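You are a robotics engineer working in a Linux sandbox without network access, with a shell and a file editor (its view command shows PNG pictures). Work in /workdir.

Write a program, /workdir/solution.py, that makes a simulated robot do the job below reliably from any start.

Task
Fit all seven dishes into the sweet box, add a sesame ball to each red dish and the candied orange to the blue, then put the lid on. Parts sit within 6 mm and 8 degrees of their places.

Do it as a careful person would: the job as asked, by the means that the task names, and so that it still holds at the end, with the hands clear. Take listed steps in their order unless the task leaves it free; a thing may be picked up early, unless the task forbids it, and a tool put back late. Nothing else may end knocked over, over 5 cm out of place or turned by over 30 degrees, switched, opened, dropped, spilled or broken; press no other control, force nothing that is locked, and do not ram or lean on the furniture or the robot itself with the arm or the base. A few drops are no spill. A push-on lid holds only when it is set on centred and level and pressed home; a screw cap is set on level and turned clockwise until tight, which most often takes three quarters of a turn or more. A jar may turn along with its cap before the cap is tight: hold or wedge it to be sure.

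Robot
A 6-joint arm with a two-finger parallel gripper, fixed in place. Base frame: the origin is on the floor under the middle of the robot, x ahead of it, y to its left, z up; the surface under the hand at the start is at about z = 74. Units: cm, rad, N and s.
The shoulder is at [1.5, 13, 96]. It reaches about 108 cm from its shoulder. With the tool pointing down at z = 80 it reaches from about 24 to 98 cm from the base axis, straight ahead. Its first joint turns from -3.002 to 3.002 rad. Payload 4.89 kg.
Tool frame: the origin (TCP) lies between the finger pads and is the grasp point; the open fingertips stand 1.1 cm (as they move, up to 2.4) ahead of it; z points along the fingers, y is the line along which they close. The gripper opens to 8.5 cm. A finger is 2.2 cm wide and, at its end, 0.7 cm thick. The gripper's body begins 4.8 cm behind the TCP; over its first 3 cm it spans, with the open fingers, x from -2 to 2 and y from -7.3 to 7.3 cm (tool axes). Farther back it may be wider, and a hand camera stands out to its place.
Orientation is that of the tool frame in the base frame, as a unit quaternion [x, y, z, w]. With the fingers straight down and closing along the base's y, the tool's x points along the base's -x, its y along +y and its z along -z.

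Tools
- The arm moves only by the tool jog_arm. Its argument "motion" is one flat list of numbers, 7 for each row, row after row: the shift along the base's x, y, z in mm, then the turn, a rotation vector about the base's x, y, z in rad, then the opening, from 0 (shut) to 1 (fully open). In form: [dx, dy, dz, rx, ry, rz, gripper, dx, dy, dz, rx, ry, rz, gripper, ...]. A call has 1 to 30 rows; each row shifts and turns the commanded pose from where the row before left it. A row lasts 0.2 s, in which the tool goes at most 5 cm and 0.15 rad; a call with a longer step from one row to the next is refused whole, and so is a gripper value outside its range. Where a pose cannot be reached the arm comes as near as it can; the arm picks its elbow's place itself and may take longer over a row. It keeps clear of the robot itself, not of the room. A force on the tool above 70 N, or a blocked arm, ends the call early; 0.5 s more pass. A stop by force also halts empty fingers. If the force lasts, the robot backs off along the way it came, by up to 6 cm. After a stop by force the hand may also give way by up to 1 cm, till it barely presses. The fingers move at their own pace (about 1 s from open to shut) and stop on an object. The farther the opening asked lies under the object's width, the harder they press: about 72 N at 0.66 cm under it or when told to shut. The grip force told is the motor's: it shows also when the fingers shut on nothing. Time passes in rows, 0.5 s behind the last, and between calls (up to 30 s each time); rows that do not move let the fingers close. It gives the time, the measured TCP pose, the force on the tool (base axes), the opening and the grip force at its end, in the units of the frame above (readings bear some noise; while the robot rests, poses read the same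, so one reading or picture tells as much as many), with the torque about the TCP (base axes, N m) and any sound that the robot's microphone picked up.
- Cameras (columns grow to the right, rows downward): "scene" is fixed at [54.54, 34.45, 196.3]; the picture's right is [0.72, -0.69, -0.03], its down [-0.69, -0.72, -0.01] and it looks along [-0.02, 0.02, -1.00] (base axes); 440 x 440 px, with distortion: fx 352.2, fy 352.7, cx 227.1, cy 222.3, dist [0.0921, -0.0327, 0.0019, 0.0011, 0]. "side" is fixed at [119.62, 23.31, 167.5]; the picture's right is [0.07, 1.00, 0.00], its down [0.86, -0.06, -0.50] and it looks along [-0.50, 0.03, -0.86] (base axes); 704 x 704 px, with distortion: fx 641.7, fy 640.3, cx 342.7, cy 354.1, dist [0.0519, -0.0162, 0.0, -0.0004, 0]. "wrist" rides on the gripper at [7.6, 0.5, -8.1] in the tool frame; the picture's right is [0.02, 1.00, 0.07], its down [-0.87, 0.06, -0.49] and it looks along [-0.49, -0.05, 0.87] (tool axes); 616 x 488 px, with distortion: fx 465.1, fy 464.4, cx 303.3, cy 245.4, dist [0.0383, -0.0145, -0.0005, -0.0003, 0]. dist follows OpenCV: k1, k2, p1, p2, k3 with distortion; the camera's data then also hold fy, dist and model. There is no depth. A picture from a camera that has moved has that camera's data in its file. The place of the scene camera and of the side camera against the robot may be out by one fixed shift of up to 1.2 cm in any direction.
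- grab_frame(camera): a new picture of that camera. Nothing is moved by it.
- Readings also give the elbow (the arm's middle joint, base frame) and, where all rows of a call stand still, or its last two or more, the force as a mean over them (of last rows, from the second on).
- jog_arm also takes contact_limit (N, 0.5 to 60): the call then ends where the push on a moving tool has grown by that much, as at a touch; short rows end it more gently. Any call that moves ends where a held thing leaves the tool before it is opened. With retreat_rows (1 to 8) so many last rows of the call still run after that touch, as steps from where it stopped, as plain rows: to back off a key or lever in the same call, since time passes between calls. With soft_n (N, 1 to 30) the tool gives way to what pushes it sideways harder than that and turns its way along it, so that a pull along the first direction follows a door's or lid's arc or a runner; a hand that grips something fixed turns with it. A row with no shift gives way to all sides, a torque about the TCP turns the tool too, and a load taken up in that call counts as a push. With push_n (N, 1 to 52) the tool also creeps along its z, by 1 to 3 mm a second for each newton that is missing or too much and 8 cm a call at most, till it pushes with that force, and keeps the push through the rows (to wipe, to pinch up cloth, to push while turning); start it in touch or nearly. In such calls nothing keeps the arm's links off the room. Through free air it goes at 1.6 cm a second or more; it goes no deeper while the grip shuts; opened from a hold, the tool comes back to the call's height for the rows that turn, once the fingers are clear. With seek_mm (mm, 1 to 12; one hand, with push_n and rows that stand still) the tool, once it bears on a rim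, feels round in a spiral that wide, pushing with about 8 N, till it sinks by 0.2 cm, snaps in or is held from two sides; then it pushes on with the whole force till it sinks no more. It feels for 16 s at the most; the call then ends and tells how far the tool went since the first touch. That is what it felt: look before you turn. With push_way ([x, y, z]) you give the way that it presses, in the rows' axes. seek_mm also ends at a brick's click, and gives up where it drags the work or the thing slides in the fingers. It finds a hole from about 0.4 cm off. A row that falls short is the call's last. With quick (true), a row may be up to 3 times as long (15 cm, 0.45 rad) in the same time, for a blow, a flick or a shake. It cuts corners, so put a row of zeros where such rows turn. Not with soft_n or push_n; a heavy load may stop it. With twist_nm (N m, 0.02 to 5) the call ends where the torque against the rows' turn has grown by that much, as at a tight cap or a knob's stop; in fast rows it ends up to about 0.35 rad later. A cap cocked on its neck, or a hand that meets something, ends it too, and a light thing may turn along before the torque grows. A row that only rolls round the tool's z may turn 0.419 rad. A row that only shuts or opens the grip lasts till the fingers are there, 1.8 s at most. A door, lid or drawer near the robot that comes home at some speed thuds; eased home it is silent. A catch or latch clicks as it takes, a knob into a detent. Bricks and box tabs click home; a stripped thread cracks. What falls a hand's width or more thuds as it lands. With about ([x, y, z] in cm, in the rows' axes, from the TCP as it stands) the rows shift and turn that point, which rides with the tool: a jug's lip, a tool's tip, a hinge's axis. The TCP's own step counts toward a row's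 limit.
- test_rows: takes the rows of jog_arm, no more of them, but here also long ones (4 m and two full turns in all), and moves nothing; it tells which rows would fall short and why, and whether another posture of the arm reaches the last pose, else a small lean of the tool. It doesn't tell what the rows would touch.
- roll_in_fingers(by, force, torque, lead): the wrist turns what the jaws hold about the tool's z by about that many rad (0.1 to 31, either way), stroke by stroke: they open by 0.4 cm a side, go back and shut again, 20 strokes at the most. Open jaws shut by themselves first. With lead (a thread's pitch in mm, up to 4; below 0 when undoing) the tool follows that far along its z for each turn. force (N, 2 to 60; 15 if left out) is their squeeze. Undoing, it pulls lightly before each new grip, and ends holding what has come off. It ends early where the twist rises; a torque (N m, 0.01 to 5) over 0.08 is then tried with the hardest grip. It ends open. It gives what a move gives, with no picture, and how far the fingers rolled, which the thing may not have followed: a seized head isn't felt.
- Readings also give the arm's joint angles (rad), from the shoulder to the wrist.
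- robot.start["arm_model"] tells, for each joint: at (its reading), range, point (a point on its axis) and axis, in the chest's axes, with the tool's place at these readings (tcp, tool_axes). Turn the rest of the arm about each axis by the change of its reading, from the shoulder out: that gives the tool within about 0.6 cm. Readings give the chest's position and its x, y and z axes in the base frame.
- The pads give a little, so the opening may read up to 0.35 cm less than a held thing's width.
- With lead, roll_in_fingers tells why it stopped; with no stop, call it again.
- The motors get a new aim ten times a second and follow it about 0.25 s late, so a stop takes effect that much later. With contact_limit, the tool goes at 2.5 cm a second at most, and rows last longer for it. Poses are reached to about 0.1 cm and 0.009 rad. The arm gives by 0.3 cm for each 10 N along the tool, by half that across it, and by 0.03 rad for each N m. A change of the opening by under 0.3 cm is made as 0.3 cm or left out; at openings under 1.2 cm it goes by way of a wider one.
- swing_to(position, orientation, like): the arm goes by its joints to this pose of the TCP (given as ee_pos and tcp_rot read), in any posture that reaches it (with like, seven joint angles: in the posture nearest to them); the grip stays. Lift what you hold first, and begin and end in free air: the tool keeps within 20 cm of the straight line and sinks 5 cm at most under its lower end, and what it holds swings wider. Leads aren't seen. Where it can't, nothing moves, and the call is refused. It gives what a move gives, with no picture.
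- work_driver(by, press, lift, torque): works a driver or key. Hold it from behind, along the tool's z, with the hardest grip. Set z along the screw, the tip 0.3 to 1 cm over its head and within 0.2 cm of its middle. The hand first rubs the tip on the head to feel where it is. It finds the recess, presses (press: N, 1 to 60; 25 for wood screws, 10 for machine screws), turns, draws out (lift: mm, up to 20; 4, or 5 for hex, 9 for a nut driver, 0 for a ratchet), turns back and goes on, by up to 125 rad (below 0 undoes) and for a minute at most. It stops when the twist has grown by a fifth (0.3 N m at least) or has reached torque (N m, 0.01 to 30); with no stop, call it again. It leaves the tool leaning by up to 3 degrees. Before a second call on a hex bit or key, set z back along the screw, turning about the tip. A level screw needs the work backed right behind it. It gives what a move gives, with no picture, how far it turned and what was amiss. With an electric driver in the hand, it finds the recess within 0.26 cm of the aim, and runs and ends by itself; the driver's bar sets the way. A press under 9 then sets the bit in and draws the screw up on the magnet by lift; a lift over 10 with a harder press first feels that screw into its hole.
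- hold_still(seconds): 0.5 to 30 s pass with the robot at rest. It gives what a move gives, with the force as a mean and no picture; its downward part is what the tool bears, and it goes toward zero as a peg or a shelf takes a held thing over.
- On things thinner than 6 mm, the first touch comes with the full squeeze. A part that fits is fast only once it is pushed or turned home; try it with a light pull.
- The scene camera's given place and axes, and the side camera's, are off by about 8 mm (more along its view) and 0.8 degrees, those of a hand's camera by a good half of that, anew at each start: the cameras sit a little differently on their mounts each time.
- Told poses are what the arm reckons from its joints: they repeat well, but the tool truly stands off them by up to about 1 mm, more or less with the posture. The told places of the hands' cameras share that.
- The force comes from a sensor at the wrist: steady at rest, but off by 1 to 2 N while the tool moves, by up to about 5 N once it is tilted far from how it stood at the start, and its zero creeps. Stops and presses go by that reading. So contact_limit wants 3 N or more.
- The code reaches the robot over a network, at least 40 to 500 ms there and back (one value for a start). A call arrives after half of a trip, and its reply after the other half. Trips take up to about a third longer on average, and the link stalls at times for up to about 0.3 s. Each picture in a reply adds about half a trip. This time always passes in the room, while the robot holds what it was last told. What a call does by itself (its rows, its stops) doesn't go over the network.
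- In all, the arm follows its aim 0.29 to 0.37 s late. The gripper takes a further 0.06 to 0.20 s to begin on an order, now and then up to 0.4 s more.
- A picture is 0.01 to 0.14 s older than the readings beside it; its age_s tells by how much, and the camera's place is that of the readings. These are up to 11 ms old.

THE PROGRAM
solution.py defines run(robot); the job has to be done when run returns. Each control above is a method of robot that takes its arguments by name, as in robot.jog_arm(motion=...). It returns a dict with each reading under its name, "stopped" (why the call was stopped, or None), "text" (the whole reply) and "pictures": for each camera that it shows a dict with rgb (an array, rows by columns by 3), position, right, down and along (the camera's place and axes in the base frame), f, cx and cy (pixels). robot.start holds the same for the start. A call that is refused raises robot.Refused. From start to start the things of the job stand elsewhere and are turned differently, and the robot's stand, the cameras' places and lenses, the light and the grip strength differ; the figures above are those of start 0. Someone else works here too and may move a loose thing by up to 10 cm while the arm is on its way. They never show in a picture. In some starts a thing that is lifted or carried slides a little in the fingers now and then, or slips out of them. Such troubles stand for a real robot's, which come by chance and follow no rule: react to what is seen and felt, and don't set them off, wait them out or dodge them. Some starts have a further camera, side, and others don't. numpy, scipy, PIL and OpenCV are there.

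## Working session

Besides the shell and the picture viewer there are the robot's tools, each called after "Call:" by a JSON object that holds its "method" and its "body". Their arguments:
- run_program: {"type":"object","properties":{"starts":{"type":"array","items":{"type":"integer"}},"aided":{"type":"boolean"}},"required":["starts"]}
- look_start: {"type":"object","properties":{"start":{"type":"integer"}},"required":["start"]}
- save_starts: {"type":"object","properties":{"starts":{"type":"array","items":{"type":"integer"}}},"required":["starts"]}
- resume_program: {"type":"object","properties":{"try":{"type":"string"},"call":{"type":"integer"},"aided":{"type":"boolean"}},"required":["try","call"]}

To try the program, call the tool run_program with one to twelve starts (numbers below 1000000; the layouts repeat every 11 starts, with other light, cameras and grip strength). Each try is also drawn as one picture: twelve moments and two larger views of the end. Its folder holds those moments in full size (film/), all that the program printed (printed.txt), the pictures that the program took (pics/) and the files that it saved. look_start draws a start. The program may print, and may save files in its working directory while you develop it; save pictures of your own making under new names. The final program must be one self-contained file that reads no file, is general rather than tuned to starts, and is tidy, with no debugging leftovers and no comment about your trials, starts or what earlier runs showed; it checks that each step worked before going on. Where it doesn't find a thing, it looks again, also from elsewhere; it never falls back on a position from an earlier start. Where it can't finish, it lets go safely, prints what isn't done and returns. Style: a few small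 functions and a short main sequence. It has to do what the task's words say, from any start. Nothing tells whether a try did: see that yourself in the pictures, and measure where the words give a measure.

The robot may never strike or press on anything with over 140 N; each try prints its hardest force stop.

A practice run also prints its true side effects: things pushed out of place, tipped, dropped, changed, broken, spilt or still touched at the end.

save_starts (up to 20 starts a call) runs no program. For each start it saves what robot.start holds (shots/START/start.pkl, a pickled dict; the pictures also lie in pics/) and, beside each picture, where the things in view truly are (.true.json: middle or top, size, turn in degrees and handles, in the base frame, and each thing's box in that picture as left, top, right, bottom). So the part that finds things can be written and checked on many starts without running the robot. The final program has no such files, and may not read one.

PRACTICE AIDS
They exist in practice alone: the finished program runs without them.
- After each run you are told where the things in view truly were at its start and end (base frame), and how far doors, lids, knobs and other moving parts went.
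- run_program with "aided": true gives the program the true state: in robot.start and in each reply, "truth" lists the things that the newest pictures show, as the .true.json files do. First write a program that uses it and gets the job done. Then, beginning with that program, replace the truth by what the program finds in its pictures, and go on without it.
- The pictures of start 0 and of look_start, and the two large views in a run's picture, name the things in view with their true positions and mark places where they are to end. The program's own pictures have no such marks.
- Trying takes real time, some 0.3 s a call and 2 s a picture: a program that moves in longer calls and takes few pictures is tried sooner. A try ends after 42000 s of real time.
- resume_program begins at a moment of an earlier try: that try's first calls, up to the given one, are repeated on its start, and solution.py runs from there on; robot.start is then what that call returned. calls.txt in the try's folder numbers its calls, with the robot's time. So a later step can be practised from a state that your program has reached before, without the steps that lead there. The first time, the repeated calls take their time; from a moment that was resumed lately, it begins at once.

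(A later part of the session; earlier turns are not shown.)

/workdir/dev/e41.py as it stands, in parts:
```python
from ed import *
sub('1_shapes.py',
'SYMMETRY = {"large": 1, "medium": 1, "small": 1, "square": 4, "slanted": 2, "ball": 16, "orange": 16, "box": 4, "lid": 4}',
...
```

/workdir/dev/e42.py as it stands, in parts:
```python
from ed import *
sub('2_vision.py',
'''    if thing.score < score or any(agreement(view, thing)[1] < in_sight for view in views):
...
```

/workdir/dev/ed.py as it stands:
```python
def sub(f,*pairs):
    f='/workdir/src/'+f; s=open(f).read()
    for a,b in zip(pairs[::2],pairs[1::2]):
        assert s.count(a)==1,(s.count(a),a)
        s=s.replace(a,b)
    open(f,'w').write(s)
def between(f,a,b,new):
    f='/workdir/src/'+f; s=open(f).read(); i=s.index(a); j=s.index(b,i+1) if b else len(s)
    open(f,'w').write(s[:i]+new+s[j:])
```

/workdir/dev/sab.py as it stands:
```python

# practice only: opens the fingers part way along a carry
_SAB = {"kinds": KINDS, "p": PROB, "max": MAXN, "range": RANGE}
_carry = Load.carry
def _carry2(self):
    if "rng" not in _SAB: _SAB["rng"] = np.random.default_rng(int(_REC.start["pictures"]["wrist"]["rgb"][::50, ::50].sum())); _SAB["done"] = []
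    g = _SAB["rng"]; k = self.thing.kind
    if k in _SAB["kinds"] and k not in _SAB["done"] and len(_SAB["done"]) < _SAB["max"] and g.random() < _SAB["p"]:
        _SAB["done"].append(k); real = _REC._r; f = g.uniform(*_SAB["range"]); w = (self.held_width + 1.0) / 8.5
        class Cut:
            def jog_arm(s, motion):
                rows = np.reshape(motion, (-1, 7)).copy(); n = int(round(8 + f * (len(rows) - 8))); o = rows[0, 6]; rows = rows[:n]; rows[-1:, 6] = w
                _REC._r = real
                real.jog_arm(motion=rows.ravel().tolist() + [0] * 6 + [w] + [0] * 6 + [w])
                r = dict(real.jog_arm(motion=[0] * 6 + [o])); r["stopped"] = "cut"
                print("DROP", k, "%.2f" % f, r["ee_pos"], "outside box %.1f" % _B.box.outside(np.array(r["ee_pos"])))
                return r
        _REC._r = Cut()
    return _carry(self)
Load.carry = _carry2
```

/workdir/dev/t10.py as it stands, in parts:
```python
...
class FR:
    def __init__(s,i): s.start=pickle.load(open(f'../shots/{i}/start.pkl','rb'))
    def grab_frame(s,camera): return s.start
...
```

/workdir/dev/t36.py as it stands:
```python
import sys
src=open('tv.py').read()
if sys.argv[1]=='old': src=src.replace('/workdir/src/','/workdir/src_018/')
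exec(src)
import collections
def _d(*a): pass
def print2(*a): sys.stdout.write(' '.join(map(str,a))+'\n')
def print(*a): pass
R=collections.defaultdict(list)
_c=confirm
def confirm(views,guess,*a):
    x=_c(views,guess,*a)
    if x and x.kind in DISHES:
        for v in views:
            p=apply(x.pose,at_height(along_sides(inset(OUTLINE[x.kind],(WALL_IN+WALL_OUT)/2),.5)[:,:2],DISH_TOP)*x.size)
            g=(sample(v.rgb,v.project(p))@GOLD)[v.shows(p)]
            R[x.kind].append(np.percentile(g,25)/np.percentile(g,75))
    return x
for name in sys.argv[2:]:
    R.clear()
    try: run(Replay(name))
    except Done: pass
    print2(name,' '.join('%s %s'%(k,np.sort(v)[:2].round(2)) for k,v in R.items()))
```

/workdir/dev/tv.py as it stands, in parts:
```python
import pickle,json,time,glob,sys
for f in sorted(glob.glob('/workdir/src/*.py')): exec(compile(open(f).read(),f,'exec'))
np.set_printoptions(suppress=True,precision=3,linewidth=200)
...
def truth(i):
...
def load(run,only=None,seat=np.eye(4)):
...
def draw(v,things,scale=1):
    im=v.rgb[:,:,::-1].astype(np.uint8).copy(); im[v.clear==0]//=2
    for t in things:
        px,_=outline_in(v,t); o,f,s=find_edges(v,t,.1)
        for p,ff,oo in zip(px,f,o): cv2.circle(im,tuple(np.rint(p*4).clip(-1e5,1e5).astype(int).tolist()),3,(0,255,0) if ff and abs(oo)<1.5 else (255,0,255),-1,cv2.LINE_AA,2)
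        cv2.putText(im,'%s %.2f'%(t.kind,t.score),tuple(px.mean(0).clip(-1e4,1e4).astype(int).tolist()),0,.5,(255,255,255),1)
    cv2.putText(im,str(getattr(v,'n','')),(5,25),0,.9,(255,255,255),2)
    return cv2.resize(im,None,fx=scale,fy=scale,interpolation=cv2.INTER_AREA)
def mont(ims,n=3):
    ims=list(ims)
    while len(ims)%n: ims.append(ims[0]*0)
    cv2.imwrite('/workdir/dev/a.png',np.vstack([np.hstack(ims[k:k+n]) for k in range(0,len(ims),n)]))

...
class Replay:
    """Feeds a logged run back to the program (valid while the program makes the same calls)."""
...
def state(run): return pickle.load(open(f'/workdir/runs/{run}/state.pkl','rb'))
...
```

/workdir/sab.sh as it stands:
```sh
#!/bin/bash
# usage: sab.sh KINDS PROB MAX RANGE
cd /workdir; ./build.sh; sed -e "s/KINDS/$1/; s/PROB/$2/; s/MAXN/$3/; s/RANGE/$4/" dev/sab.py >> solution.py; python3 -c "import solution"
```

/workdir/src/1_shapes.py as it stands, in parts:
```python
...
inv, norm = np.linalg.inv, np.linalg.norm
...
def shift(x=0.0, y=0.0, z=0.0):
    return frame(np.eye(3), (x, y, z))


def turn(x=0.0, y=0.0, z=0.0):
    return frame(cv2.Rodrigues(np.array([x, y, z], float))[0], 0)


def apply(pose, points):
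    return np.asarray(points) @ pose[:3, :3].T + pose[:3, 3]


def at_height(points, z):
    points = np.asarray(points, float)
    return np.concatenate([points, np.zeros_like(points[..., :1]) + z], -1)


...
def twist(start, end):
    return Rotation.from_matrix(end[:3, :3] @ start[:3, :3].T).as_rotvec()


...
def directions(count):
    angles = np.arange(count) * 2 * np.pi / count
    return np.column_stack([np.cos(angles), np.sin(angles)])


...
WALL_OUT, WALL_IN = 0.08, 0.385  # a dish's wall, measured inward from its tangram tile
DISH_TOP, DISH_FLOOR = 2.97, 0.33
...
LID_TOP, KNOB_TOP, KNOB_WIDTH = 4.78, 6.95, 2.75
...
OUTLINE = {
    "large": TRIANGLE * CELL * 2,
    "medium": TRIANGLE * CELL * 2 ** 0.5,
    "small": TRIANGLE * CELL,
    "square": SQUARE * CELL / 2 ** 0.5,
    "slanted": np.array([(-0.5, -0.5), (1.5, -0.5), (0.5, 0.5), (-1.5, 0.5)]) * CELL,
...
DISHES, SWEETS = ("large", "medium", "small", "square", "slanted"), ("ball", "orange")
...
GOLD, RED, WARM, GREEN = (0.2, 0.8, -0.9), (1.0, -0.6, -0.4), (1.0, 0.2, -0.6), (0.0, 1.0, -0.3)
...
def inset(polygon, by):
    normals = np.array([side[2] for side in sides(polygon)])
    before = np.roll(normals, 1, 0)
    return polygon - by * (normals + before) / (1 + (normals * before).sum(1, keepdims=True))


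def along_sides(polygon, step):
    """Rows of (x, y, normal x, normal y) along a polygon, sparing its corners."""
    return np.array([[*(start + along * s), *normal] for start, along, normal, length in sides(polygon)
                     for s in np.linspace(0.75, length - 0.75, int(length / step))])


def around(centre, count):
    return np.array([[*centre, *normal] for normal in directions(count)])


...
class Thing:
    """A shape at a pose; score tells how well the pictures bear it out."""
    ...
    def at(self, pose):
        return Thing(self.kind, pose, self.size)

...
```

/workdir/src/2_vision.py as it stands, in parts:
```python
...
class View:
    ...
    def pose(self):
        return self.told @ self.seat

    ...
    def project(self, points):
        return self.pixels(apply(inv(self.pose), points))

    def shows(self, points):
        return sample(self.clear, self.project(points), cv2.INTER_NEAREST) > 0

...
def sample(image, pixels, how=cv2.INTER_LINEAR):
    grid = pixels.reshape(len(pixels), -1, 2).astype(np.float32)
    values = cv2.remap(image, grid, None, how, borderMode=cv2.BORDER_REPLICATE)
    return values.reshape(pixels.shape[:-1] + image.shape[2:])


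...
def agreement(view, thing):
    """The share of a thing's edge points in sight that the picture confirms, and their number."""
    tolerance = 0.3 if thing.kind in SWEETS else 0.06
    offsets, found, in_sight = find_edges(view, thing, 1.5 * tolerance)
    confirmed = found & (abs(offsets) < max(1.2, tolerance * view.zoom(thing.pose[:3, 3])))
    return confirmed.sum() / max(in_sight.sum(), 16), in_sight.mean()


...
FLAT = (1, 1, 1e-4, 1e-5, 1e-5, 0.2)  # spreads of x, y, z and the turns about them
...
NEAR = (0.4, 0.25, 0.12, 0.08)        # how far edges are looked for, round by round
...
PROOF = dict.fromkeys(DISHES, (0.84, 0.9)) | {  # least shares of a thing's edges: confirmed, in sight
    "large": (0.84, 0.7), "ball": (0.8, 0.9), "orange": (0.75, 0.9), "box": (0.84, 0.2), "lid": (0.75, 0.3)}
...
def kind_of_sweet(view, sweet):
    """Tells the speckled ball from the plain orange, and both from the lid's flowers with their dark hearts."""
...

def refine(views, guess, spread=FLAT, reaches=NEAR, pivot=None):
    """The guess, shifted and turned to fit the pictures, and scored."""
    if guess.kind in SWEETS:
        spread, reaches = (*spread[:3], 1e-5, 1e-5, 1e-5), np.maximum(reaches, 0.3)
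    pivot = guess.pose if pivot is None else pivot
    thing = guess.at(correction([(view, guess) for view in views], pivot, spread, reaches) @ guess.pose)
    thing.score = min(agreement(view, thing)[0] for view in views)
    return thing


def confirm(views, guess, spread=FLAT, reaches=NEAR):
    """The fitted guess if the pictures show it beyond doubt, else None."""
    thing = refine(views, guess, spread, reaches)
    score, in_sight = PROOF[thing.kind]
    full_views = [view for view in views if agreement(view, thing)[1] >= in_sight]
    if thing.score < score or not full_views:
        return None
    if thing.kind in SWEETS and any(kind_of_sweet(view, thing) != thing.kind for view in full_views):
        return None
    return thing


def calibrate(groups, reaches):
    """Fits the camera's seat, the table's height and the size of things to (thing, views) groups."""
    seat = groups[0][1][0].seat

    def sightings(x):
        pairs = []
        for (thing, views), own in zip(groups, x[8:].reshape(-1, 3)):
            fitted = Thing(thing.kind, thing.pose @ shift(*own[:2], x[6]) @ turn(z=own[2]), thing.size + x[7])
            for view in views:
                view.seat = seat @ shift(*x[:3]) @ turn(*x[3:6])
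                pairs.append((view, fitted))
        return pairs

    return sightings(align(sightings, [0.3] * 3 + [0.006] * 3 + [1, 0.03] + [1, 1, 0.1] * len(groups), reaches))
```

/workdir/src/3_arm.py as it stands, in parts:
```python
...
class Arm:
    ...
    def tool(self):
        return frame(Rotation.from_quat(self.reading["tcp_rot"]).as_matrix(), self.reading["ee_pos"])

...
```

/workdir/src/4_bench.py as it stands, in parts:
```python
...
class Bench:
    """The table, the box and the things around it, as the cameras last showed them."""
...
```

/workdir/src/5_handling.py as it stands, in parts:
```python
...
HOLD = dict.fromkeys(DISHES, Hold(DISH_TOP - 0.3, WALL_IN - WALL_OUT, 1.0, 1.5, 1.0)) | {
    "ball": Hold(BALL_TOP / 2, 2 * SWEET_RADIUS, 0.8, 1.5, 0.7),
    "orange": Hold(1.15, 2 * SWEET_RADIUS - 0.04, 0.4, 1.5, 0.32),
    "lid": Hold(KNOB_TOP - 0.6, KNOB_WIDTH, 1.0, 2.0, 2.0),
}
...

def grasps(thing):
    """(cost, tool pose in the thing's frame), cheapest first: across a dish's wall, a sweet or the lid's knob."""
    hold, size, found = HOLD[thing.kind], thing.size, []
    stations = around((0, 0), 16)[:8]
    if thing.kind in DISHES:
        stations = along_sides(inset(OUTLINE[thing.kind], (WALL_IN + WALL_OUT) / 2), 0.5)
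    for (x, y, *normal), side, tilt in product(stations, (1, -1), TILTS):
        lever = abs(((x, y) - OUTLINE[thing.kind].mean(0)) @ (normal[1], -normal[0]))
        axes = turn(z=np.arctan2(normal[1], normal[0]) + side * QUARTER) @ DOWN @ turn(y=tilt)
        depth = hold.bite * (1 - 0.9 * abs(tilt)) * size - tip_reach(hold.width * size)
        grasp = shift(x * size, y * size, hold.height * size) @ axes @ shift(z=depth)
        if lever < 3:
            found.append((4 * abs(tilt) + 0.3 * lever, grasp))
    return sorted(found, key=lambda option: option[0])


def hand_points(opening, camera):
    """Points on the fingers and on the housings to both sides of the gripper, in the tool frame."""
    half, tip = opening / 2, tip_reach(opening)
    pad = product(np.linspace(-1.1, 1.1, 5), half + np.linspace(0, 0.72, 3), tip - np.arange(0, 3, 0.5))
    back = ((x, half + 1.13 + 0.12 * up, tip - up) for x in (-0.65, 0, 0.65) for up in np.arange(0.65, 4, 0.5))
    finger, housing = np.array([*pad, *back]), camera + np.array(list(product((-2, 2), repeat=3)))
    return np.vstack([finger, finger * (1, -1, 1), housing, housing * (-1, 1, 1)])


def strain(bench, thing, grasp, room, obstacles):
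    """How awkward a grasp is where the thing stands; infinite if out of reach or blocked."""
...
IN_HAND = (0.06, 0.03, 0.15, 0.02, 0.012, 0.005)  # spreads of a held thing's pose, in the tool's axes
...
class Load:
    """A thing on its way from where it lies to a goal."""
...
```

```bash
cd /workdir/dev && cat > t37.py <<'E'
exec(open('tv.py').read())
import inspect as I
class FR:
    def __init__(s,i): s.start=pickle.load(open(f'../shots/{i}/start.pkl','rb'))
    def grab_frame(s,camera): return s.start
S=open('../src/5_handling.py').read(); S=S[S.index('def grasps'):S.index('def hand_points')]
exec(S.replace('def grasps','def g2').replace('lever < 3','lever < 30'))
exec(S.replace('def grasps','def g3').replace('lever < 3','lever < 30').replace('TILTS','TILTS+(0.85,-0.85)'))
tot=np.zeros(4)
for i in range(11):
    T,z,s=truth(i); b=Bench(FR(i)); b.box=Thing('box',shift(0,0,z),s); out=[]
    for t in T:
        if t.kind=='box': continue
        tot[3]+=12
        if norm((t.middle-b.arm.shoulder)[:2])<88: continue
        n=[0,0,0]
        G=[f(t) for f in (grasps,g2,g3)]
        for d in directions(12)*9.8:
            u=t.at(shift(*d)@t.pose)
            for k in range(3):
                if any(strain(b,u,g,HOLD[t.kind].before,[])<np.inf for c,g in G[k]): break
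                n[k]+=1
        tot[:3]+=n; out.append((t.kind,round(norm((t.middle-b.arm.shoulder)[:2])),n))
    print(i,b.arm.shoulder,out)
print(tot)
E
time python3 t37.py
```

```text
0 [ 5.99  0.02 96.  ] [('large', 95, [0, 0, 0]), ('ball', 94, [0, 0, 0])]
1 [ 6.01  0.   96.  ] []
2 [ 6.    0.   96.01] [('large', 90, [0, 0, 0]), ('lid', 95, [0, 0, 0])]
3 [ 6.   -0.02 96.02] [('large', 100, [2, 0, 0]), ('medium', 102, [4, 4, 4]), ('slanted', 88, [0, 0, 0])]
4 [ 6.01  0.01 96.  ] []
5 [ 6.    0.01 96.  ] [('large', 91, [0, 0, 0])]
6 [ 6.01  0.01 95.98] [('large', 93, [0, 0, 0]), ('large', 96, [0, 0, 0]), ('medium', 89, [0, 0, 0]), ('lid', 90, [0, 0, 0])]
7 [ 6.  0. 96.] [('large', 103, [4, 4, 2]), ('large', 105, [5, 5, 4]), ('square', 92, [0, 0, 0])]
8 [ 6.   -0.01 96.  ] [('large', 97, [0, 0, 0]), ('lid', 90, [0, 0, 0])]
9 [ 6.  0. 96.] [('slanted', 90, [0, 0, 0])]
10 [ 6.    0.01 96.  ] [('large', 97, [3, 3, 3]), ('large', 99, [0, 0, 0]), ('ball', 91, [0, 0, 0])]
[  18.   16.   13. 1452.]
real	0m10.612s
user	0m10.662s
sys	0m0.050s
```

```bash
cd /workdir/dev && sed -e 's/^            R\[x.kind\].append(\(.*\))$/            if \1<.6: IM.append(crop(v,x,9,400)); print2(x.kind,x.score,x.pose[:3,3],len(views),sys._getframe(1).f_code.co_name,g.round())/' -e 's/^R=coll/IM=[]; R=coll/' t36.py > t38.py && echo "mont(IM[:6],3)" >> t38.py && python3 t38.py old 018_start122 018_start124
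```

```text
medium 0.8426966292134831 [41.864 32.194 75.583] 2 <genexpr> [46. 42. 36. 34. 33. 31. 33. 32. 32. 33. 32. 33. 31. 34. 32. 32. 30. 32. 30. 34. 34. 31. 33. 34.  7. 17. 13. 19. 78. 82. 76. 84. 84. 71. 79. 77. 79. 71. 78. 79. 86. 80. 86. 89. 86. 86. 79. 79. 80.
 85. 55. 14. 13. 19. 39. 47.]
medium 0.8426966292134831 [41.864 32.194 75.583] 2 <genexpr> [28. 27. 28. 25. 28. 26. 27. 28. 29. 28. 29. 29. 29. 29. 27. 28. 29. 26. 27. 26. 27. 29. 30. 30.  5. 20.  7. 31. 92. 83. 83. 89. 89. 84. 83. 81. 77. 87. 85. 76. 83. 81. 79. 81. 83. 76. 83. 88. 86.
 93. 57.  2.  6. 13. 20.  6.]
medium 0.8426966292134831 [41.864 32.194 75.583] 2 <genexpr> [46. 42. 36. 34. 33. 31. 33. 32. 32. 33. 32. 33. 31. 34. 32. 32. 30. 32. 30. 34. 34. 31. 33. 34.  7. 17. 13. 19. 78. 82. 76. 84. 84. 71. 79. 77. 79. 71. 78. 79. 86. 80. 86. 89. 86. 86. 79. 79. 80.
 85. 55. 14. 13. 19. 39. 47.]
medium 0.8426966292134831 [41.864 32.194 75.583] 2 <genexpr> [28. 27. 28. 25. 28. 26. 27. 28. 29. 28. 29. 29. 29. 29. 27. 28. 29. 26. 27. 26. 27. 29. 30. 30.  5. 20.  7. 31. 92. 83. 83. 89. 89. 84. 83. 81. 77. 87. 85. 76. 83. 81. 79. 81. 83. 76. 83. 88. 86.
 93. 57.  2.  6. 13. 20.  6.]
018_start122 
square 0.9066666666666666 [79.619 14.913 73.587] 1 notice [  4.   6.   7.   7.   8.   8.   9.   9.   9.   9.   8.  79.  74.  82.  74.  66.  74.  83.  76.  79.  17. -27. -11.  11.   9.   8.   9.   9.  11.   9.   9.  11.  10.  15.  23.  36.  20.  38.  89.
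  90.  84.  77.  84.  83.  81.  86.  86.]
018_start124 
```

View /workdir/dev/a.png

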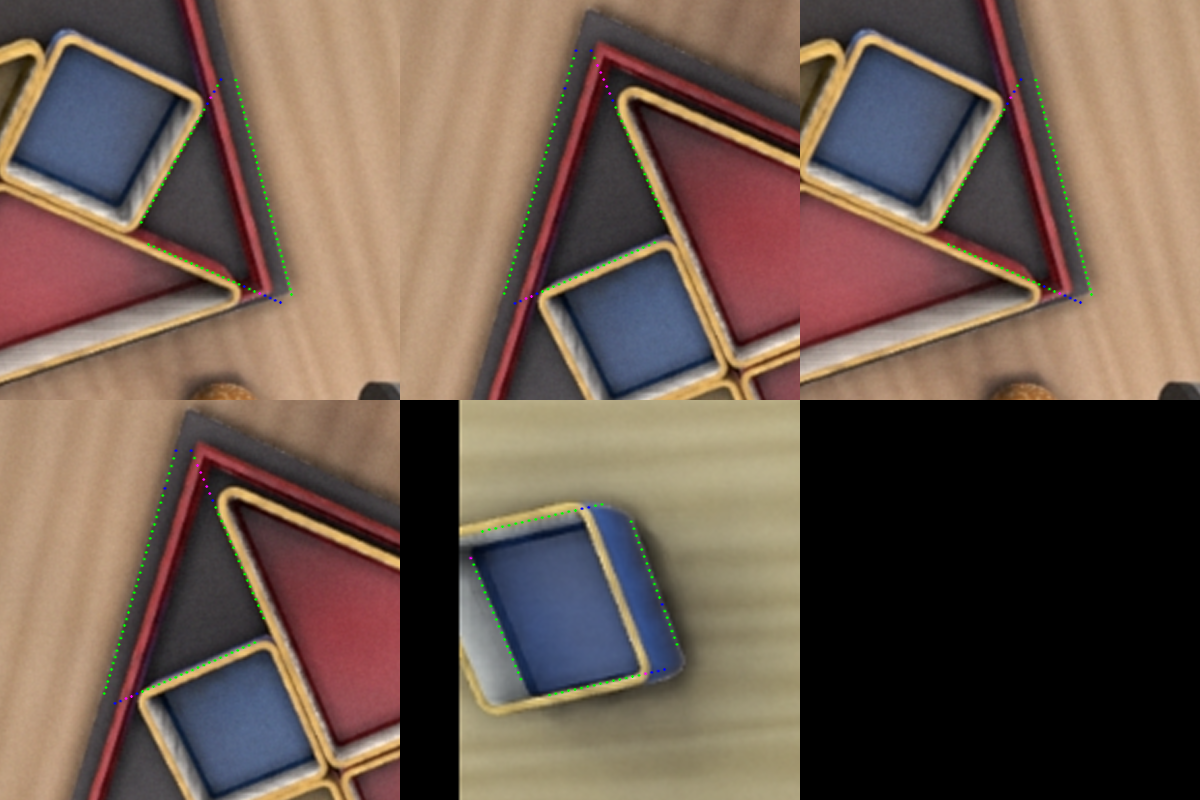

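```bash
cd /workdir/dev && cat > e43.py <<'E'
from ed import *
between('2_vision.py','def confirm(','def calibrate(','''def confirm(views, guess, spread=FLAT, reaches=NEAR):
    """The fitted guess if the pictures show it beyond doubt, else None."""
    thing, (score, in_sight) = refine(views, guess, spread, reaches), PROOF[guess.kind]
    shares = [agreement(view, thing)[1] / in_sight for view in views]
    fits = thing.score >= score and max(shares) >= 1 and min(shares) >= 0.75
    return thing if fits and all(looks_right(view, thing) for view in views) else None


''')
sub('2_vision.py','def refine(','''def looks_right(view, thing):
    """Whether a sweet has the skin of its kind, and a dish, unlike a gap between dishes, a gold rim all round."""
    if thing.kind in DISHES:
        rim = apply(thing.pose, at_height(wall_stations(thing.kind)[:, :2], DISH_TOP) * thing.size)
        gold = sample(view.rgb, view.project(rim[view.shows(rim)])) @ GOLD
        return np.percentile(gold, 25) > 0.5 * np.percentile(gold, 75)
    return thing.kind not in SWEETS or kind_of_sweet(view, thing) == thing.kind


def refine(''')
sub('1_shapes.py','def around(','''def wall_stations(kind):
    return along_sides(inset(OUTLINE[kind], (WALL_IN + WALL_OUT) / 2), 0.5)


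def around(''')
sub('5_handling.py','''    stations = around((0, 0), 16)[:8]
    if thing.kind in DISHES:
        stations = along_sides(inset(OUTLINE[thing.kind], (WALL_IN + WALL_OUT) / 2), 0.5)
''','''    stations = wall_stations(thing.kind) if thing.kind in DISHES else around((0, 0), 16)[:8]
''')
E
python3 e43.py; sed -i 's/real.jog_arm(motion=rows.ravel().tolist() + \[0\] \* 6 + \[w\] + \[0\] \* 6 + \[w\])/real.jog_arm(motion=rows.ravel().tolist()); real.hold_still(seconds=0.5)/' sab.py; ../sab.sh '("ball","orange","lid")' 0.8 3 '(0.0,0.8)'
```

```text
1173 ../solution.py
```

Call:
{"method": "run_program", "body": {"starts": [100,101,103,104,107], "aided": true}}

```text
start 100: the program ran to its end; ended at 1654 s after 882 calls; force stops 0; side effects: sweet lid was dropped, not set down; picture: runs/022_start100/film.png
truly, at the start (base frame, cm): large dish middle [79.5, 36.1, 76.4], turned 163.0 degrees; large dish middle [93.6, 9.3, 76.4], turned -152.0 degrees; medium dish middle [38.2, 13.7, 76.4], turned -45.0 degrees; small dish middle [60.9, 15.8, 76.4], turned 157.0 degrees; small dish middle [23.4, 32.6, 76.4], turned 132.0 degrees; square dish middle [68.8, 7.0, 76.4], turned -80.0 degrees; slanted dish middle [57.2, -2.5, 76.4], turned -63.0 degrees; sesame ball middle [17.0, 72.4, 76.6], turned -77.0 degrees; sesame ball middle [36.6, 42.9, 76.6], turned 48.0 degrees; candied orange middle [26.1, 63.2, 75.8], turned -166.0 degrees; box lid middle [47.5, 69.2, 78.4], turned -111.0 degrees; sweet box middle [50.9, 33.3, 75.9], turned -55.0 degrees
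truly, at the end (base frame, cm): large dish middle [54.8, 36.1, 77.1], turned 125.0 degrees; large dish middle [48.1, 37.2, 77.1], turned -145.0 degrees; medium dish middle [49.2, 23.8, 77.1], turned 170.0 degrees; small dish middle [52.3, 31.3, 77.1], turned 35.0 degrees; small dish middle [42.4, 33.0, 77.1], turned -55.0 degrees; square dish middle [47.2, 30.6, 77.1], turned -100.0 degrees; slanted dish middle [56.8, 29.0, 77.1], turned 35.0 degrees; sesame ball middle [47.5, 38.1, 77.8], turned 95.0 degrees; sesame ball middle [55.7, 36.7, 77.7], turned 25.0 degrees; candied orange middle [47.3, 30.6, 76.9], turned 168.0 degrees; box lid middle [50.5, 61.7, 78.8], turned -117.0 degrees; sweet box middle [50.9, 33.3, 75.9], turned -55.0 degrees
#82 first red dish: it is no longer where it was
#377 DROP ball 0.71 [42.94, 48.24, 86.45] outside box 5.8
#442 first sesame ball: it is not in the fingers
#603 DROP orange 0.08 [29.76, 60.07, 86.27] outside box 23.0
#668 candied orange: it is not in the fingers
#746 DROP lid 0.17 [50.4, 60.25, 91.01] outside box 11.3
#751 lid: it is not in the fingers
#768 lid: it is no longer where it was
#785 lid: it is no longer where it was
#802 lid: it is no longer where it was
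#819 lid: it is no longer where it was
#836 lid: it is no longer where it was
#853 lid: it is no longer where it was
#870 lid: it is no longer where it was
#876 Stopped, as the lid cannot be put in its place. Not done: lid.

start 101: the program ran to its end; ended at 1352 s after 796 calls; force stops 0; side effects: none; picture: runs/022_start101/film.png
truly, at the start (base frame, cm): large dish middle [84.3, 43.3, 75.9], turned 53.0 degrees; large dish middle [90.4, 11.2, 75.9], turned -146.0 degrees; medium dish middle [71.2, 21.5, 75.9], turned 105.0 degrees; small dish middle [25.9, 75.5, 75.9], turned -44.0 degrees; small dish middle [25.1, 49.9, 75.9], turned -26.0 degrees; square dish middle [43.3, 31.0, 75.9], turned -51.0 degrees; slanted dish middle [60.4, 20.1, 75.9], turned -18.0 degrees; sesame ball middle [66.6, 2.6, 76.1], turned -90.0 degrees; sesame ball middle [32.7, 60.6, 76.1], turned 106.0 degrees; candied orange middle [11.4, 62.6, 75.2], turned 133.0 degrees; box lid middle [52.5, 82.6, 78.0], turned 123.0 degrees
truly, at the end (base frame, cm): large dish middle [56.4, 47.5, 76.7], turned -98.0 degrees; large dish middle [62.2, 51.8, 76.7], turned 172.0 degrees; medium dish middle [67.7, 38.4, 76.7], turned -143.0 degrees; small dish middle [64.0, 46.4, 76.7], turned 82.0 degrees; small dish middle [55.4, 39.8, 76.7], turned -8.0 degrees; square dish middle [60.8, 41.7, 76.7], turned -53.0 degrees; slanted dish middle [69.2, 48.0, 76.7], turned 82.0 degrees; sesame ball middle [62.4, 52.9, 77.3], turned 24.0 degrees; sesame ball middle [55.2, 47.6, 77.4], turned 20.0 degrees; candied orange middle [60.8, 41.6, 76.4], turned 37.0 degrees; box lid middle [61.3, 46.7, 78.8], turned 82.0 degrees; sweet box middle [61.4, 46.7, 75.4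], turned -8.0 degrees
#351 DROP ball 0.26 [39.15, 58.07, 86.43] outside box 11.9
#416 first sesame ball: it is not in the fingers
#575 DROP orange 0.61 [43.27, 55.06, 86.37] outside box 7.4
#640 candied orange: it is not in the fingers
#730 DROP lid 0.22 [56.32, 73.24, 91.6] outside box 13.8
#735 lid: it is not in the fingers
#752 lid: it is no longer where it was
#790 The box is packed and closed.

start 103: the program ran to its end; ended at 1263 s after 811 calls; force stops 0; side effects: none; picture: runs/022_start103/film.png
truly, at the start (base frame, cm): large dish middle [72.3, 29.4, 75.0], turned 71.0 degrees; large dish middle [70.2, 59.6, 75.0], turned -151.0 degrees; medium dish middle [42.5, 77.3, 75.0], turned -76.0 degrees; small dish middle [29.0, 31.6, 75.0], turned 83.0 degrees; small dish middle [51.9, 74.4, 75.0], turned -102.0 degrees; square dish middle [54.0, 29.4, 75.0], turned 155.0 degrees; slanted dish middle [58.8, 48.3, 75.0], turned -158.0 degrees; sesame ball middle [12.6, 53.6, 75.2], turned 1.0 degrees; sesame ball middle [-0.8, 47.8, 75.2], turned 48.0 degrees; candied orange middle [-12.5, 84.9, 74.3], turned 10.0 degrees; box lid middle [9.2, 82.9, 77.2], turned 107.0 degrees; sweet box middle [33.4, 55.3, 74.5], turned -18.0 degrees
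truly, at the end (base frame, cm): large dish middle [35.0, 60.4, 75.8], turned 162.0 degrees; large dish middle [28.3, 56.9, 75.8], turned -108.0 degrees; medium dish middle [38.3, 45.7, 75.8], turned -153.0 degrees; small dish middle [26.1, 49.3, 75.8], turned -17.0 degrees; small dish middle [36.0, 54.4, 75.8], turned 73.0 degrees; square dish middle [31.9, 50.3, 75.8], turned -153.0 degrees; slanted dish middle [41.6, 55.3, 75.8], turned -108.0 degrees; sesame ball middle [27.0, 57.3, 76.6], turned 63.0 degrees; sesame ball middle [35.4, 61.5, 76.4], turned 63.0 degrees; candied orange middle [31.9, 50.5, 75.6], turned 140.0 degrees; box lid middle [33.4, 55.3, 78.0], turned 72.0 degrees; sweet box middle [33.4, 55.3, 74.5], turned -18.0 degrees
#353 DROP ball 0.31 [17.48, 55.28, 85.82] outside box 2.9
#404 first sesame ball: the arm was stopped on its way
#557 DROP orange 0.45 [8.85, 75.86, 85.64] outside box 17.4
#609 candied orange: the arm was stopped on its way
#704 DROP lid 0.07 [11.91, 88.5, 91.0] outside box 18.4
#709 lid: it is not in the fingers
#738 lid: it has shifted in the fingers
#767 lid: it has shifted in the fingers
#805 The box is packed and closed.

start 104: the program ran to its end; ended at 916 s after 564 calls; force stops 0; side effects: none; picture: runs/022_start104/film.png
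truly, at the start (base frame, cm): large dish middle [62.4, 61.0, 76.1], turned 125.0 degrees; large dish middle [88.6, 36.1, 76.1], turned 69.0 degrees; medium dish middle [60.3, 23.1, 76.1], turned 122.0 degrees; small dish middle [4.1, 79.1, 76.1], turned 37.0 degrees; small dish middle [11.5, 44.1, 76.1], turned 16.0 degrees; square dish middle [74.5, 14.8, 76.1], turned 79.0 degrees; slanted dish middle [66.4, 31.4, 76.1], turned 167.0 degrees; sesame ball middle [23.6, 36.2, 76.3], turned -48.0 degrees; sesame ball middle [49.9, 25.2, 76.3], turned -18.0 degrees; candied orange middle [8.3, 50.4, 75.5], turned -29.0 degrees; box lid middle [27.6, 76.0, 78.1], turned 128.0 degrees; sweet box middle [39.3, 51.2, 75.6], turned -53.0 degrees
truly, at the end (base frame, cm): large dish middle [43.2, 54.1, 76.8], turned 126.0 degrees; large dish middle [36.5, 55.2, 76.8], turned -143.0 degrees; medium dish middle [37.9, 41.6, 76.8], turned 172.0 degrees; small dish middle [40.8, 49.0, 76.8], turned 37.0 degrees; small dish middle [30.7, 50.7, 76.8], turned -54.0 degrees; square dish middle [35.6, 48.4, 76.8], turned 172.0 degrees; slanted dish middle [45.4, 47.0, 76.8], turned -143.0 degrees; sesame ball middle [23.6, 36.2, 76.3], turned -48.0 degrees; sesame ball middle [40.9, 48.8, 79.3], turned 51.0 degrees; candied orange middle [8.3, 50.4, 75.5], turned -29.0 degrees; box lid middle [27.6, 76.0, 78.1], turned 128.0 degrees; sweet box middle [39.3, 51.2, 75.6], turned -53.0 degrees
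#357 DROP ball 0.77 [40.14, 50.45, 86.16] outside box -9.9
#422 first sesame ball: it is not in the fingers
#440 UNPACKED ['inner small dish']
#562 Stopped, as no small part is to be seen. Not done: inner small dish, first sesame ball, second sesame ball, candied orange, lid.

start 107: the program ran to its end; ended at 1235 s after 789 calls; force stops 0; side effects: none; picture: runs/022_start107/film.png
truly, at the start (base frame, cm): large dish middle [89.1, 50.0, 76.2], turned -14.0 degrees; large dish middle [92.8, 3.6, 76.2], turned -177.0 degrees; medium dish middle [68.6, -0.3, 76.2], turned -169.0 degrees; small dish middle [67.3, 14.0, 76.2], turned -142.0 degrees; small dish middle [37.4, 35.7, 76.2], turned 5.0 degrees; square dish middle [46.7, 42.1, 76.2], turned 8.0 degrees; slanted dish middle [80.8, 19.4, 76.2], turned -83.0 degrees; sesame ball middle [51.3, 24.4, 76.4], turned 144.0 degrees; sesame ball middle [29.2, 62.0, 76.4], turned -7.0 degrees; candied orange middle [26.2, 50.5, 75.5], turned 48.0 degrees; box lid middle [65.0, 67.8, 78.3], turned -56.0 degrees; sweet box middle [66.7, 33.6, 75.7], turned -54.0 degrees
truly, at the end (base frame, cm): large dish middle [63.7, 37.9, 77.0], turned -144.0 degrees; large dish middle [71.0, 36.6, 77.0], turned 126.0 degrees; medium dish middle [65.1, 23.1, 77.0], turned 171.0 degrees; small dish middle [68.2, 31.3, 77.0], turned 36.0 degrees; small dish middle [57.5, 33.0, 77.0], turned -55.0 degrees; square dish middle [62.7, 30.6, 77.0], turned -9.0 degrees; slanted dish middle [73.2, 28.9, 77.0], turned 36.0 degrees; sesame ball middle [72.0, 37.3, 77.6], turned 121.0 degrees; sesame ball middle [63.0, 38.8, 77.6], turned -54.0 degrees; candied orange middle [62.8, 30.7, 76.7],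 turned 28.0 degrees; box lid middle [66.7, 33.6, 79.1], turned -54.0 degrees; sweet box middle [66.7, 33.6, 75.7], turned -54.0 degrees
#350 DROP ball 0.51 [46.93, 53.58, 86.78] outside box 15.9
#414 first sesame ball: the arm was stopped on its way
#606 DROP orange 0.23 [36.52, 48.11, 86.65] outside box 17.6
#656 candied orange: the arm was stopped on its way
#740 DROP lid 0.17 [66.7, 60.85, 91.98] outside box 10.1
#745 lid: it is not in the fingers
#783 The box is packed and closed.
```

```bash
cd /workdir/dev && for r in 100 101 103 107; do echo $r; grep -A40 "DROP lid" ../runs/022_start$r/debug.txt | grep -v " box " | head -14 | cut -c1-170; done; cat > t39.py <<'E'
exec(open('tv.py').read())
for run,a in (('022_start103',353),('022_start107',350),('022_start101',351)):
    log=pickle.load(open(f'../runs/{run}/log.pkl','rb'))
    print([l[2].get('gripper_force') for l in log[a-8:a+30]])
E
python3 t39.py
```

```text
100
#751 lid: it is not in the fingers
#763 lid at [50.444 61.776 74.872] tilt 0.00 to [50.808 33.331 75.594]
#766     hover 0.43 [-0.071  0.074  0.026]
#768 lid: it is no longer where it was
#780 lid at [50.462 61.731 74.872] tilt 0.00 to [50.815 33.343 75.594]
#783     hover 0.42 [-0.149  0.124  0.025]
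#785 lid: it is no longer where it was
#797 lid at [50.44  61.758 74.872] tilt 0.00 to [50.812 33.354 75.594]
#800     hover 0.43 [-0.093  0.077  0.025]
#802 lid: it is no longer where it was
#814 lid at [50.455 61.743 74.872] tilt 0.00 to [50.797 33.349 75.594]
#817     hover 0.43 [-0.091  0.088  0.021]
#819 lid: it is no longer where it was
#831 lid at [50.437 61.74  74.872] tilt 0.00 to [50.81  33.353 75.594]
101
#735 lid: it is not in the fingers
#747 lid at [55.971 75.729 74.286] tilt 0.15 to [61.419 46.701 75.061]
#750     hover 0.09 [ 0.229  0.217 -0.   ]
#752 lid: it is no longer where it was
#764 lid at [47.146 76.731 74.286] tilt 0.00 to [61.419 46.701 75.061]
#767     hover 1.00 [0.068 0.047 0.004]
#771     grip 2.96 26.0 2.96
#774     in hand 0 [0.88 0.88 0.88 0.88] [ 0.014 -0.028 -0.096] [ 0.002  0.003 -0.001] ERR [ 0.09  0.06 -1.13] tilt 1/0
#774     drift [-0.  0.  0.] -0.0000  0.00/0.00
#777     in hand 0 [0.88 0.88 0.88 0.88] [-0.019 -0.023 -0.017] [ 0.001 -0.001 -0.   ] ERR [ 0.17  0.   -1.1 ] tilt 0/0
#777     drift [-0.  0.  0.] -0.0000  0.00/0.00
#780    touch [61.39, 46.79, 83.16] 2.96
#781     down 0.10 [-0.2, -0.2, -1.7]
#790     placed [ 0.039  0.066 -0.001] 0.002
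103
#709 lid: it is not in the fingers
#721 lid at [10.859 89.049 73.269] tilt 0.00 to [33.338 55.248 74.075]
#724     hover 1.00 [ 0.014 -0.005  0.002]
#728     grip 3.08 88.2 3.08
#731     in hand 0 [0.49 0.51 0.5  0.14] [-0.1   -0.012 -0.028] [ 0.009 -0.008 -0.003] ERR [ 0.07  0.06 -1.24] tilt 1/0
#734    touch [10.86, 89.1, 81.6] 3.04
#735     down -0.00 [0.0, -1.0, -2.5]
#738 lid: it has shifted in the fingers
#750 lid at [10.935 89.106 73.269] tilt 0.00 to [33.35  55.278 74.075]
#753     hover 1.00 [-0.013 -0.     0.015]
#757     grip 3.08 88.3 3.08
#760     in hand 0 [0.49 0.53 0.49 0.5 ] [-0.026  0.022 -0.021] [ 0.01  -0.004 -0.003] ERR [-0.    0.01 -1.26] tilt 1/0
#763    touch [10.96, 89.14, 81.58] 3.04
#764     down -0.02 [-0.1, -0.6, -2.6]
107
#745 lid: it is not in the fingers
#757 lid at [65.936 61.834 74.518] tilt 0.00 to [66.719 33.573 75.304]
#760     hover 1.00 [-0.003  0.027  0.037]
#764     grip 3.0 89.7 3.01
#767     in hand 0 [0.9 0.9 0.9 0.9] [ 0.02  -0.027 -0.003] [ 0.002  0.001 -0.007] ERR [ 0.05  0.02 -1.11] tilt 0/0
#767     drift [0. 0. 0.] -0.0000  0.00/0.00
#770     in hand 0 [0.9 0.9 0.9 0.9] [-0.024  0.044 -0.024] [-0.001 -0.    -0.   ] ERR [ 0.02 -0.03 -1.15] tilt 0/0
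#770     drift [0. 0. 0.] -0.0000  0.00/0.00
#773    touch [66.73, 33.62, 83.63] 3.0
#774     down 0.16 [-0.4, 2.1, -3.7]
#783     placed [ 0.033  0.006 -0.024] 0.003
[0.1, 0.1, 0.3, 1.8, 1.8, 1.7, 1.6, 1.8, 1.7, 0.0, 0.1, 0.1, 0.0, 0.1, 0.1, 0.8, 0.0, 0.1, 0.1, 0.1, 0.0, 0.1, 0.1, 0.2, 0.0, 0.1, 0.0, 0.0, 0.1, 0.0, 0.1, 0.3, 0.1, 0.0, 0.1, 0.1, 0.0, 0.0]
[0.3, 0.0, 0.0, 2.0, 2.2, 2.2, 2.1, 1.9, 2.4, 0.0, 0.0, 0.0, 0.1, 0.1, 0.0, 0.2, 0.0, 0.1, 0.0, 0.0, 0.1, 0.1, 0.0, 0.0, 0.0, 0.0, 0.1, 0.1, 0.5, 0.0, 0.1, 0.0, 0.0, 0.1, 0.1, 0.1, 0.0, 0.0]
[0.0, 0.1, 0.1, 1.3, 1.2, 1.4, 1.5, 1.8, 1.4, 0.2, 0.2, 0.0, 0.1, 0.0, 0.0, 0.2, 0.0, 0.0, 0.2, 0.0, 0.0, 0.1, 0.0, 0.0, 0.0, 0.1, 0.1, 0.1, 0.0, 0.2, 0.1, 0.1, 0.1, 0.1, 0.1, 0.1, 0.0, 0.0]
```

```bash
cd /workdir/dev && cat > t40.py <<'E'
exec(open('tv.py').read())
import re
ims=[]; cases=[]
for d in sorted(glob.glob('../runs/018*')+glob.glob('../runs/02[12]*')):
    run=d.split('/')[-1]; L=open(d+'/debug.txt').read().split('\n'); lid=False; ns=[]
    for l in L:
        if ' at [' in l: lid=' lid at' in l
        if lid and 'in hand' in l: ns.append(int(l.split()[0][1:])); print(run,l[:60])
    if not ns: continue
    st=state(run); log,views=load(run,only=ns[:1],seat=st['seat'])
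    for v in views:
        x=[x for x in v.truth if 'lid' in x['name']][0]; s=st['size']
        t=Thing('lid',shift(*x['centre'][:2],x['centre'][2]-KNOB_TOP/2*s)@turn(z=np.radians(x['yaw'])),s)
        t=refine([v],t,IN_HAND,NEAR,v.tool@shift(z=1.8)); cases.append((run,v,t))
cases.sort(key=lambda c:c[2].score); print([(c[0],round(c[2].score,2)) for c in cases])
mont([draw(v,[t],0.8) for r,v,t in cases[:6]],3)
E
python3 t40.py; cat > t41.py <<'E'
exec(open('tv.py').read())
E0=[]
for d in sorted(glob.glob('../runs/01[78]*')+glob.glob('../runs/021*')):
    log=pickle.load(open(d+'/log.pkl','rb')); L=open(d+'/debug.txt').read().split('\n'); out=[]
    for a,l in zip(L,L[1:]):
        if 'pinch' in a and ' grip ' in l:
            n=int(l.split()[0][1:]); w=log[n][2]['gripper_width']; f=[]
            for e in log[n:]:
                if 'gripper_width' not in e[2]: continue
                if e[2]['gripper_width']>w+.15: break
                f.append(e[2]['gripper_force'])
            out.append('%.1f/%.2f/%.2f(%d)'%(min(f),np.mean(f),np.mean(f[-3:]),len(f)))
    print(d[-12:],*out)
E
python3 t41.py
```

```text
018_start102 #552     in hand 0 [0.94 0.94 0.25 0.25] [-0.026  0.032 -0.0
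018_start102 #555     in hand 0 [0.94 0.94 0.24 0.21] [-0.034  0.002  0.0
018_start105 #507     in hand 0 [0.92 0.92 0.92 0.92] [ 0.09  -0.001 -0.0
018_start105 #510     in hand 0 [0.92 0.92 0.92 0.92] [0.011 0.02  0.002]
018_start121 #512     in hand 0 [0.88 0.88 0.86 0.86] [ 0.03  -0.004 -0.1
018_start121 #515     in hand 0 [0.88 0.88 0.86 0.86] [ 0.012 -0.017  0.0
018_start122 #492     in hand 0 [0.91 0.91 0.91 0.66] [ 0.017 -0.013 -0.0
018_start122 #495     in hand 0 [0.91 0.91 0.91 0.91] [-0.013  0.017  0.0
018_start124 #597     in hand 0 [0.93 0.93 0.93 0.23] [-0.04   0.049 -0.0
018_start124 #600     in hand 0 [0.93 0.93 0.93 0.93] [ 0.007 -0.022  0.0
018_start128 #578     in hand 0 [0.96 0.96 0.96 0.96] [-0.031  0.011  0.2
018_start128 #581     in hand 0 [0.96 0.96 0.96 0.96] [-0.004 -0.01   0.0
018_start130 #541     in hand 0 [0.89 0.89 0.89 0.17] [-0.007  0.019 -0.0
018_start130 #544     in hand 0 [0.89 0.89 0.89 0.72] [0.007 0.035 0.025]
018_start134 #491     in hand 0 [0.88 0.88 0.88 0.08] [-0.026 -0.013 -0.0
018_start134 #494     in hand 0 [0.88 0.88 0.88 0.08] [-0.013  0.009 -0.0
021_start100 #599     in hand 0 [0.92 0.92 0.92 0.14] [-0.002 -0.021 -0.0
021_start100 #602     in hand 0 [0.92 0.92 0.92 0.44] [ 0.021 -0.012 -0.0
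021_start104 #598     in hand 0 [0.93 0.93 0.93 0.13] [-0.083 -0.021 -0.0
021_start104 #601     in hand 0 [0.93 0.93 0.93 0.93] [ 0.011 -0.001 -0.0
022_start101 #774     in hand 0 [0.88 0.88 0.88 0.88] [ 0.014 -0.028 -0.0
022_start101 #777     in hand 0 [0.88 0.88 0.88 0.88] [-0.019 -0.023 -0.0
022_start103 #731     in hand 0 [0.49 0.51 0.5  0.14] [-0.1   -0.012 -0.0
022_start103 #760     in hand 0 [0.49 0.53 0.49 0.5 ] [-0.026  0.022 -0.0
022_start103 #789     in hand 1 [0.64 0.9  0.63 0.88] [-0.04   0.015 -0.1
022_start103 #792     in hand 0 [0.9  0.9  0.9  0.89] [-0.007 -0.016  0.0
022_start107 #767     in hand 0 [0.9 0.9 0.9 0.9] [ 0.02  -0.027 -0.003] 
022_start107 #770     in hand 0 [0.9 0.9 0.9 0.9] [-0.024  0.044 -0.024] 
[('018_start134', np.float64(0.88)), ('018_start121', np.float64(0.88)), ('018_start130', np.float64(0.89)), ('022_start101', np.float64(0.89)), ('022_start103', np.float64(0.89)), ('022_start107', np.float64(0.9)), ('018_start122', np.float64(0.91)), ('021_start100', np.float64(0.92)), ('018_start105', np.float64(0.92)), ('018_start124', np.float64(0.93)), ('021_start104', np.float64(0.93)), ('018_start102', np.float64(0.94)), ('018_start128', np.float64(0.96))]
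017_start102
017_start103 1.4/1.81/1.80(7) 0.5/0.96/0.83(7) 1.9/2.14/2.17(8)
017_start104 0.7/1.10/0.97(7) 1.8/2.09/2.17(7) 0.3/0.65/0.87(8)
017_start105 0.2/0.78/1.00(10) 0.4/0.79/0.77(7) 1.9/2.43/2.57(7)
017_start107 1.8/2.06/2.10(8) 1.5/1.96/2.10(7) 1.5/1.69/1.50(7)
017_start109 0.4/0.64/0.57(8) 1.3/1.56/1.57(8) 0.6/0.97/1.17(7)
018_start102 0.7/1.16/1.20(8) 0.1/0.58/0.63(9) 0.8/1.03/0.90(7)
018_start105 1.0/1.42/1.53(8) 0.5/1.01/0.83(7) 0.8/1.03/1.17(7)
018_start121 2.4/2.73/2.93(7) 0.1/0.56/0.73(8) 2.3/2.66/2.60(7)
018_start122 0.7/1.15/0.97(8) 0.0/0.58/0.30(9) 1.6/2.26/2.13(7)
018_start124 0.6/1.10/1.23(8) 1.5/1.77/1.60(7) 0.7/1.17/0.90(7)
018_start128 0.4/0.93/0.77(8) 0.8/1.06/1.03(7) 0.8/1.11/1.30(7)
018_start130 1.2/1.49/1.47(7) 0.3/0.99/1.10(8) 0.1/0.90/1.03(8)
018_start134 1.7/1.96/2.03(7) 0.1/0.50/0.63(11) 1.5/1.81/1.80(8)
021_start100 1.1/1.48/1.57(8) 0.9/1.33/1.13(7) 0.9/1.43/1.33(7)
021_start101
021_start103
021_start104 0.9/1.41/1.37(7) 1.8/2.11/2.13(7) 2.1/2.46/2.57(7)
021_start107
021_start227
```

```bash
cd /workdir/dev && cat > t42.py <<'E'
import sys
src=open('tv.py').read()
if sys.argv[1]=='old': src=src.replace('/workdir/src/','/workdir/src_018/')
exec(src)
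def _d(*a): pass
C=[]; _m=Load.measure_in_hand
def m(self,view):
    C.append((name,len(rp.log)-1,view,self.thing.at(self.pose),self.arm.tool)); return _m(self,view)
Load.measure_in_hand=m
for name in sys.argv[2:]:
    rp=Replay(name)
    try: run(rp)
    except Done: pass
for c in C: c[2].rgb=None
pickle.dump(C,open('inhand_%s.pkl'%sys.argv[1],'wb')); print(len(C))
E
(python3 t42.py old 020_start227 018_start102 018_start105 018_start121 018_start122 018_start124 018_start128 018_start130 018_start134 | tail -1 & python3 t42.py new 022_start100 022_start101 022_start103 022_start104 022_start107 | tail -1; wait)
cat > t43.py <<'E'
exec(open('tv.py').read())
C=[c for c in pickle.load(open('inhand_new.pkl','rb')) if c[3].kind=='lid' and '103' in c[0]]
ims=[]
for name,n,v,t,tool in C[:3]:
    v.rgb=v.lens['rgb'].astype(np.float32); pinch=tool@shift(z=1.8); f=t
    for k in range(3):
        f=refine([v],f,IN_HAND,NEAR,pinch); e=inv(pinch)@f.pose@inv(t.pose)@pinch; print(n,k,round(f.score,2),e[:3,3],twist(np.eye(4),e))
        if k==0: ims.append(draw(v,[f]))
    f=refine([v],t,np.multiply(IN_HAND,4),NEAR,pinch); e=inv(pinch)@f.pose@inv(t.pose)@pinch; print(n,'wide',round(f.score,2),e[:3,3],twist(np.eye(4),e))
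mont(ims[:2],2)
E
python3 t43.py
```

```text
78
160
731 0 0.49 [-0.1   -0.012 -0.028] [ 0.009 -0.008 -0.003]
731 1 0.49 [-0.089 -0.014 -0.059] [ 0.007 -0.009 -0.007]
731 2 0.5 [-0.088 -0.018 -0.059] [ 0.003 -0.012 -0.013]
731 wide 0.89 [-0.087 -0.019 -0.063] [-0.001  0.003 -0.054]
760 0 0.49 [-0.026  0.022 -0.021] [ 0.01  -0.004 -0.003]
760 1 0.49 [-0.025  0.021 -0.02 ] [ 0.009 -0.009 -0.005]
760 2 0.52 [-0.016  0.021 -0.043] [ 0.009 -0.012 -0.01 ]
760 wide 0.89 [-0.016  0.016 -0.049] [-0.     0.003 -0.056]
789 0 0.64 [-0.037 -0.005 -0.116] [ 0.006 -0.029 -0.017]
789 1 0.91 [-0.037  0.018 -0.139] [ 0.025  0.003 -0.039]
789 2 0.91 [-0.041  0.019 -0.134] [ 0.024  0.005 -0.04 ]
789 wide 0.91 [-0.041  0.019 -0.133] [ 0.024  0.005 -0.04 ]
```

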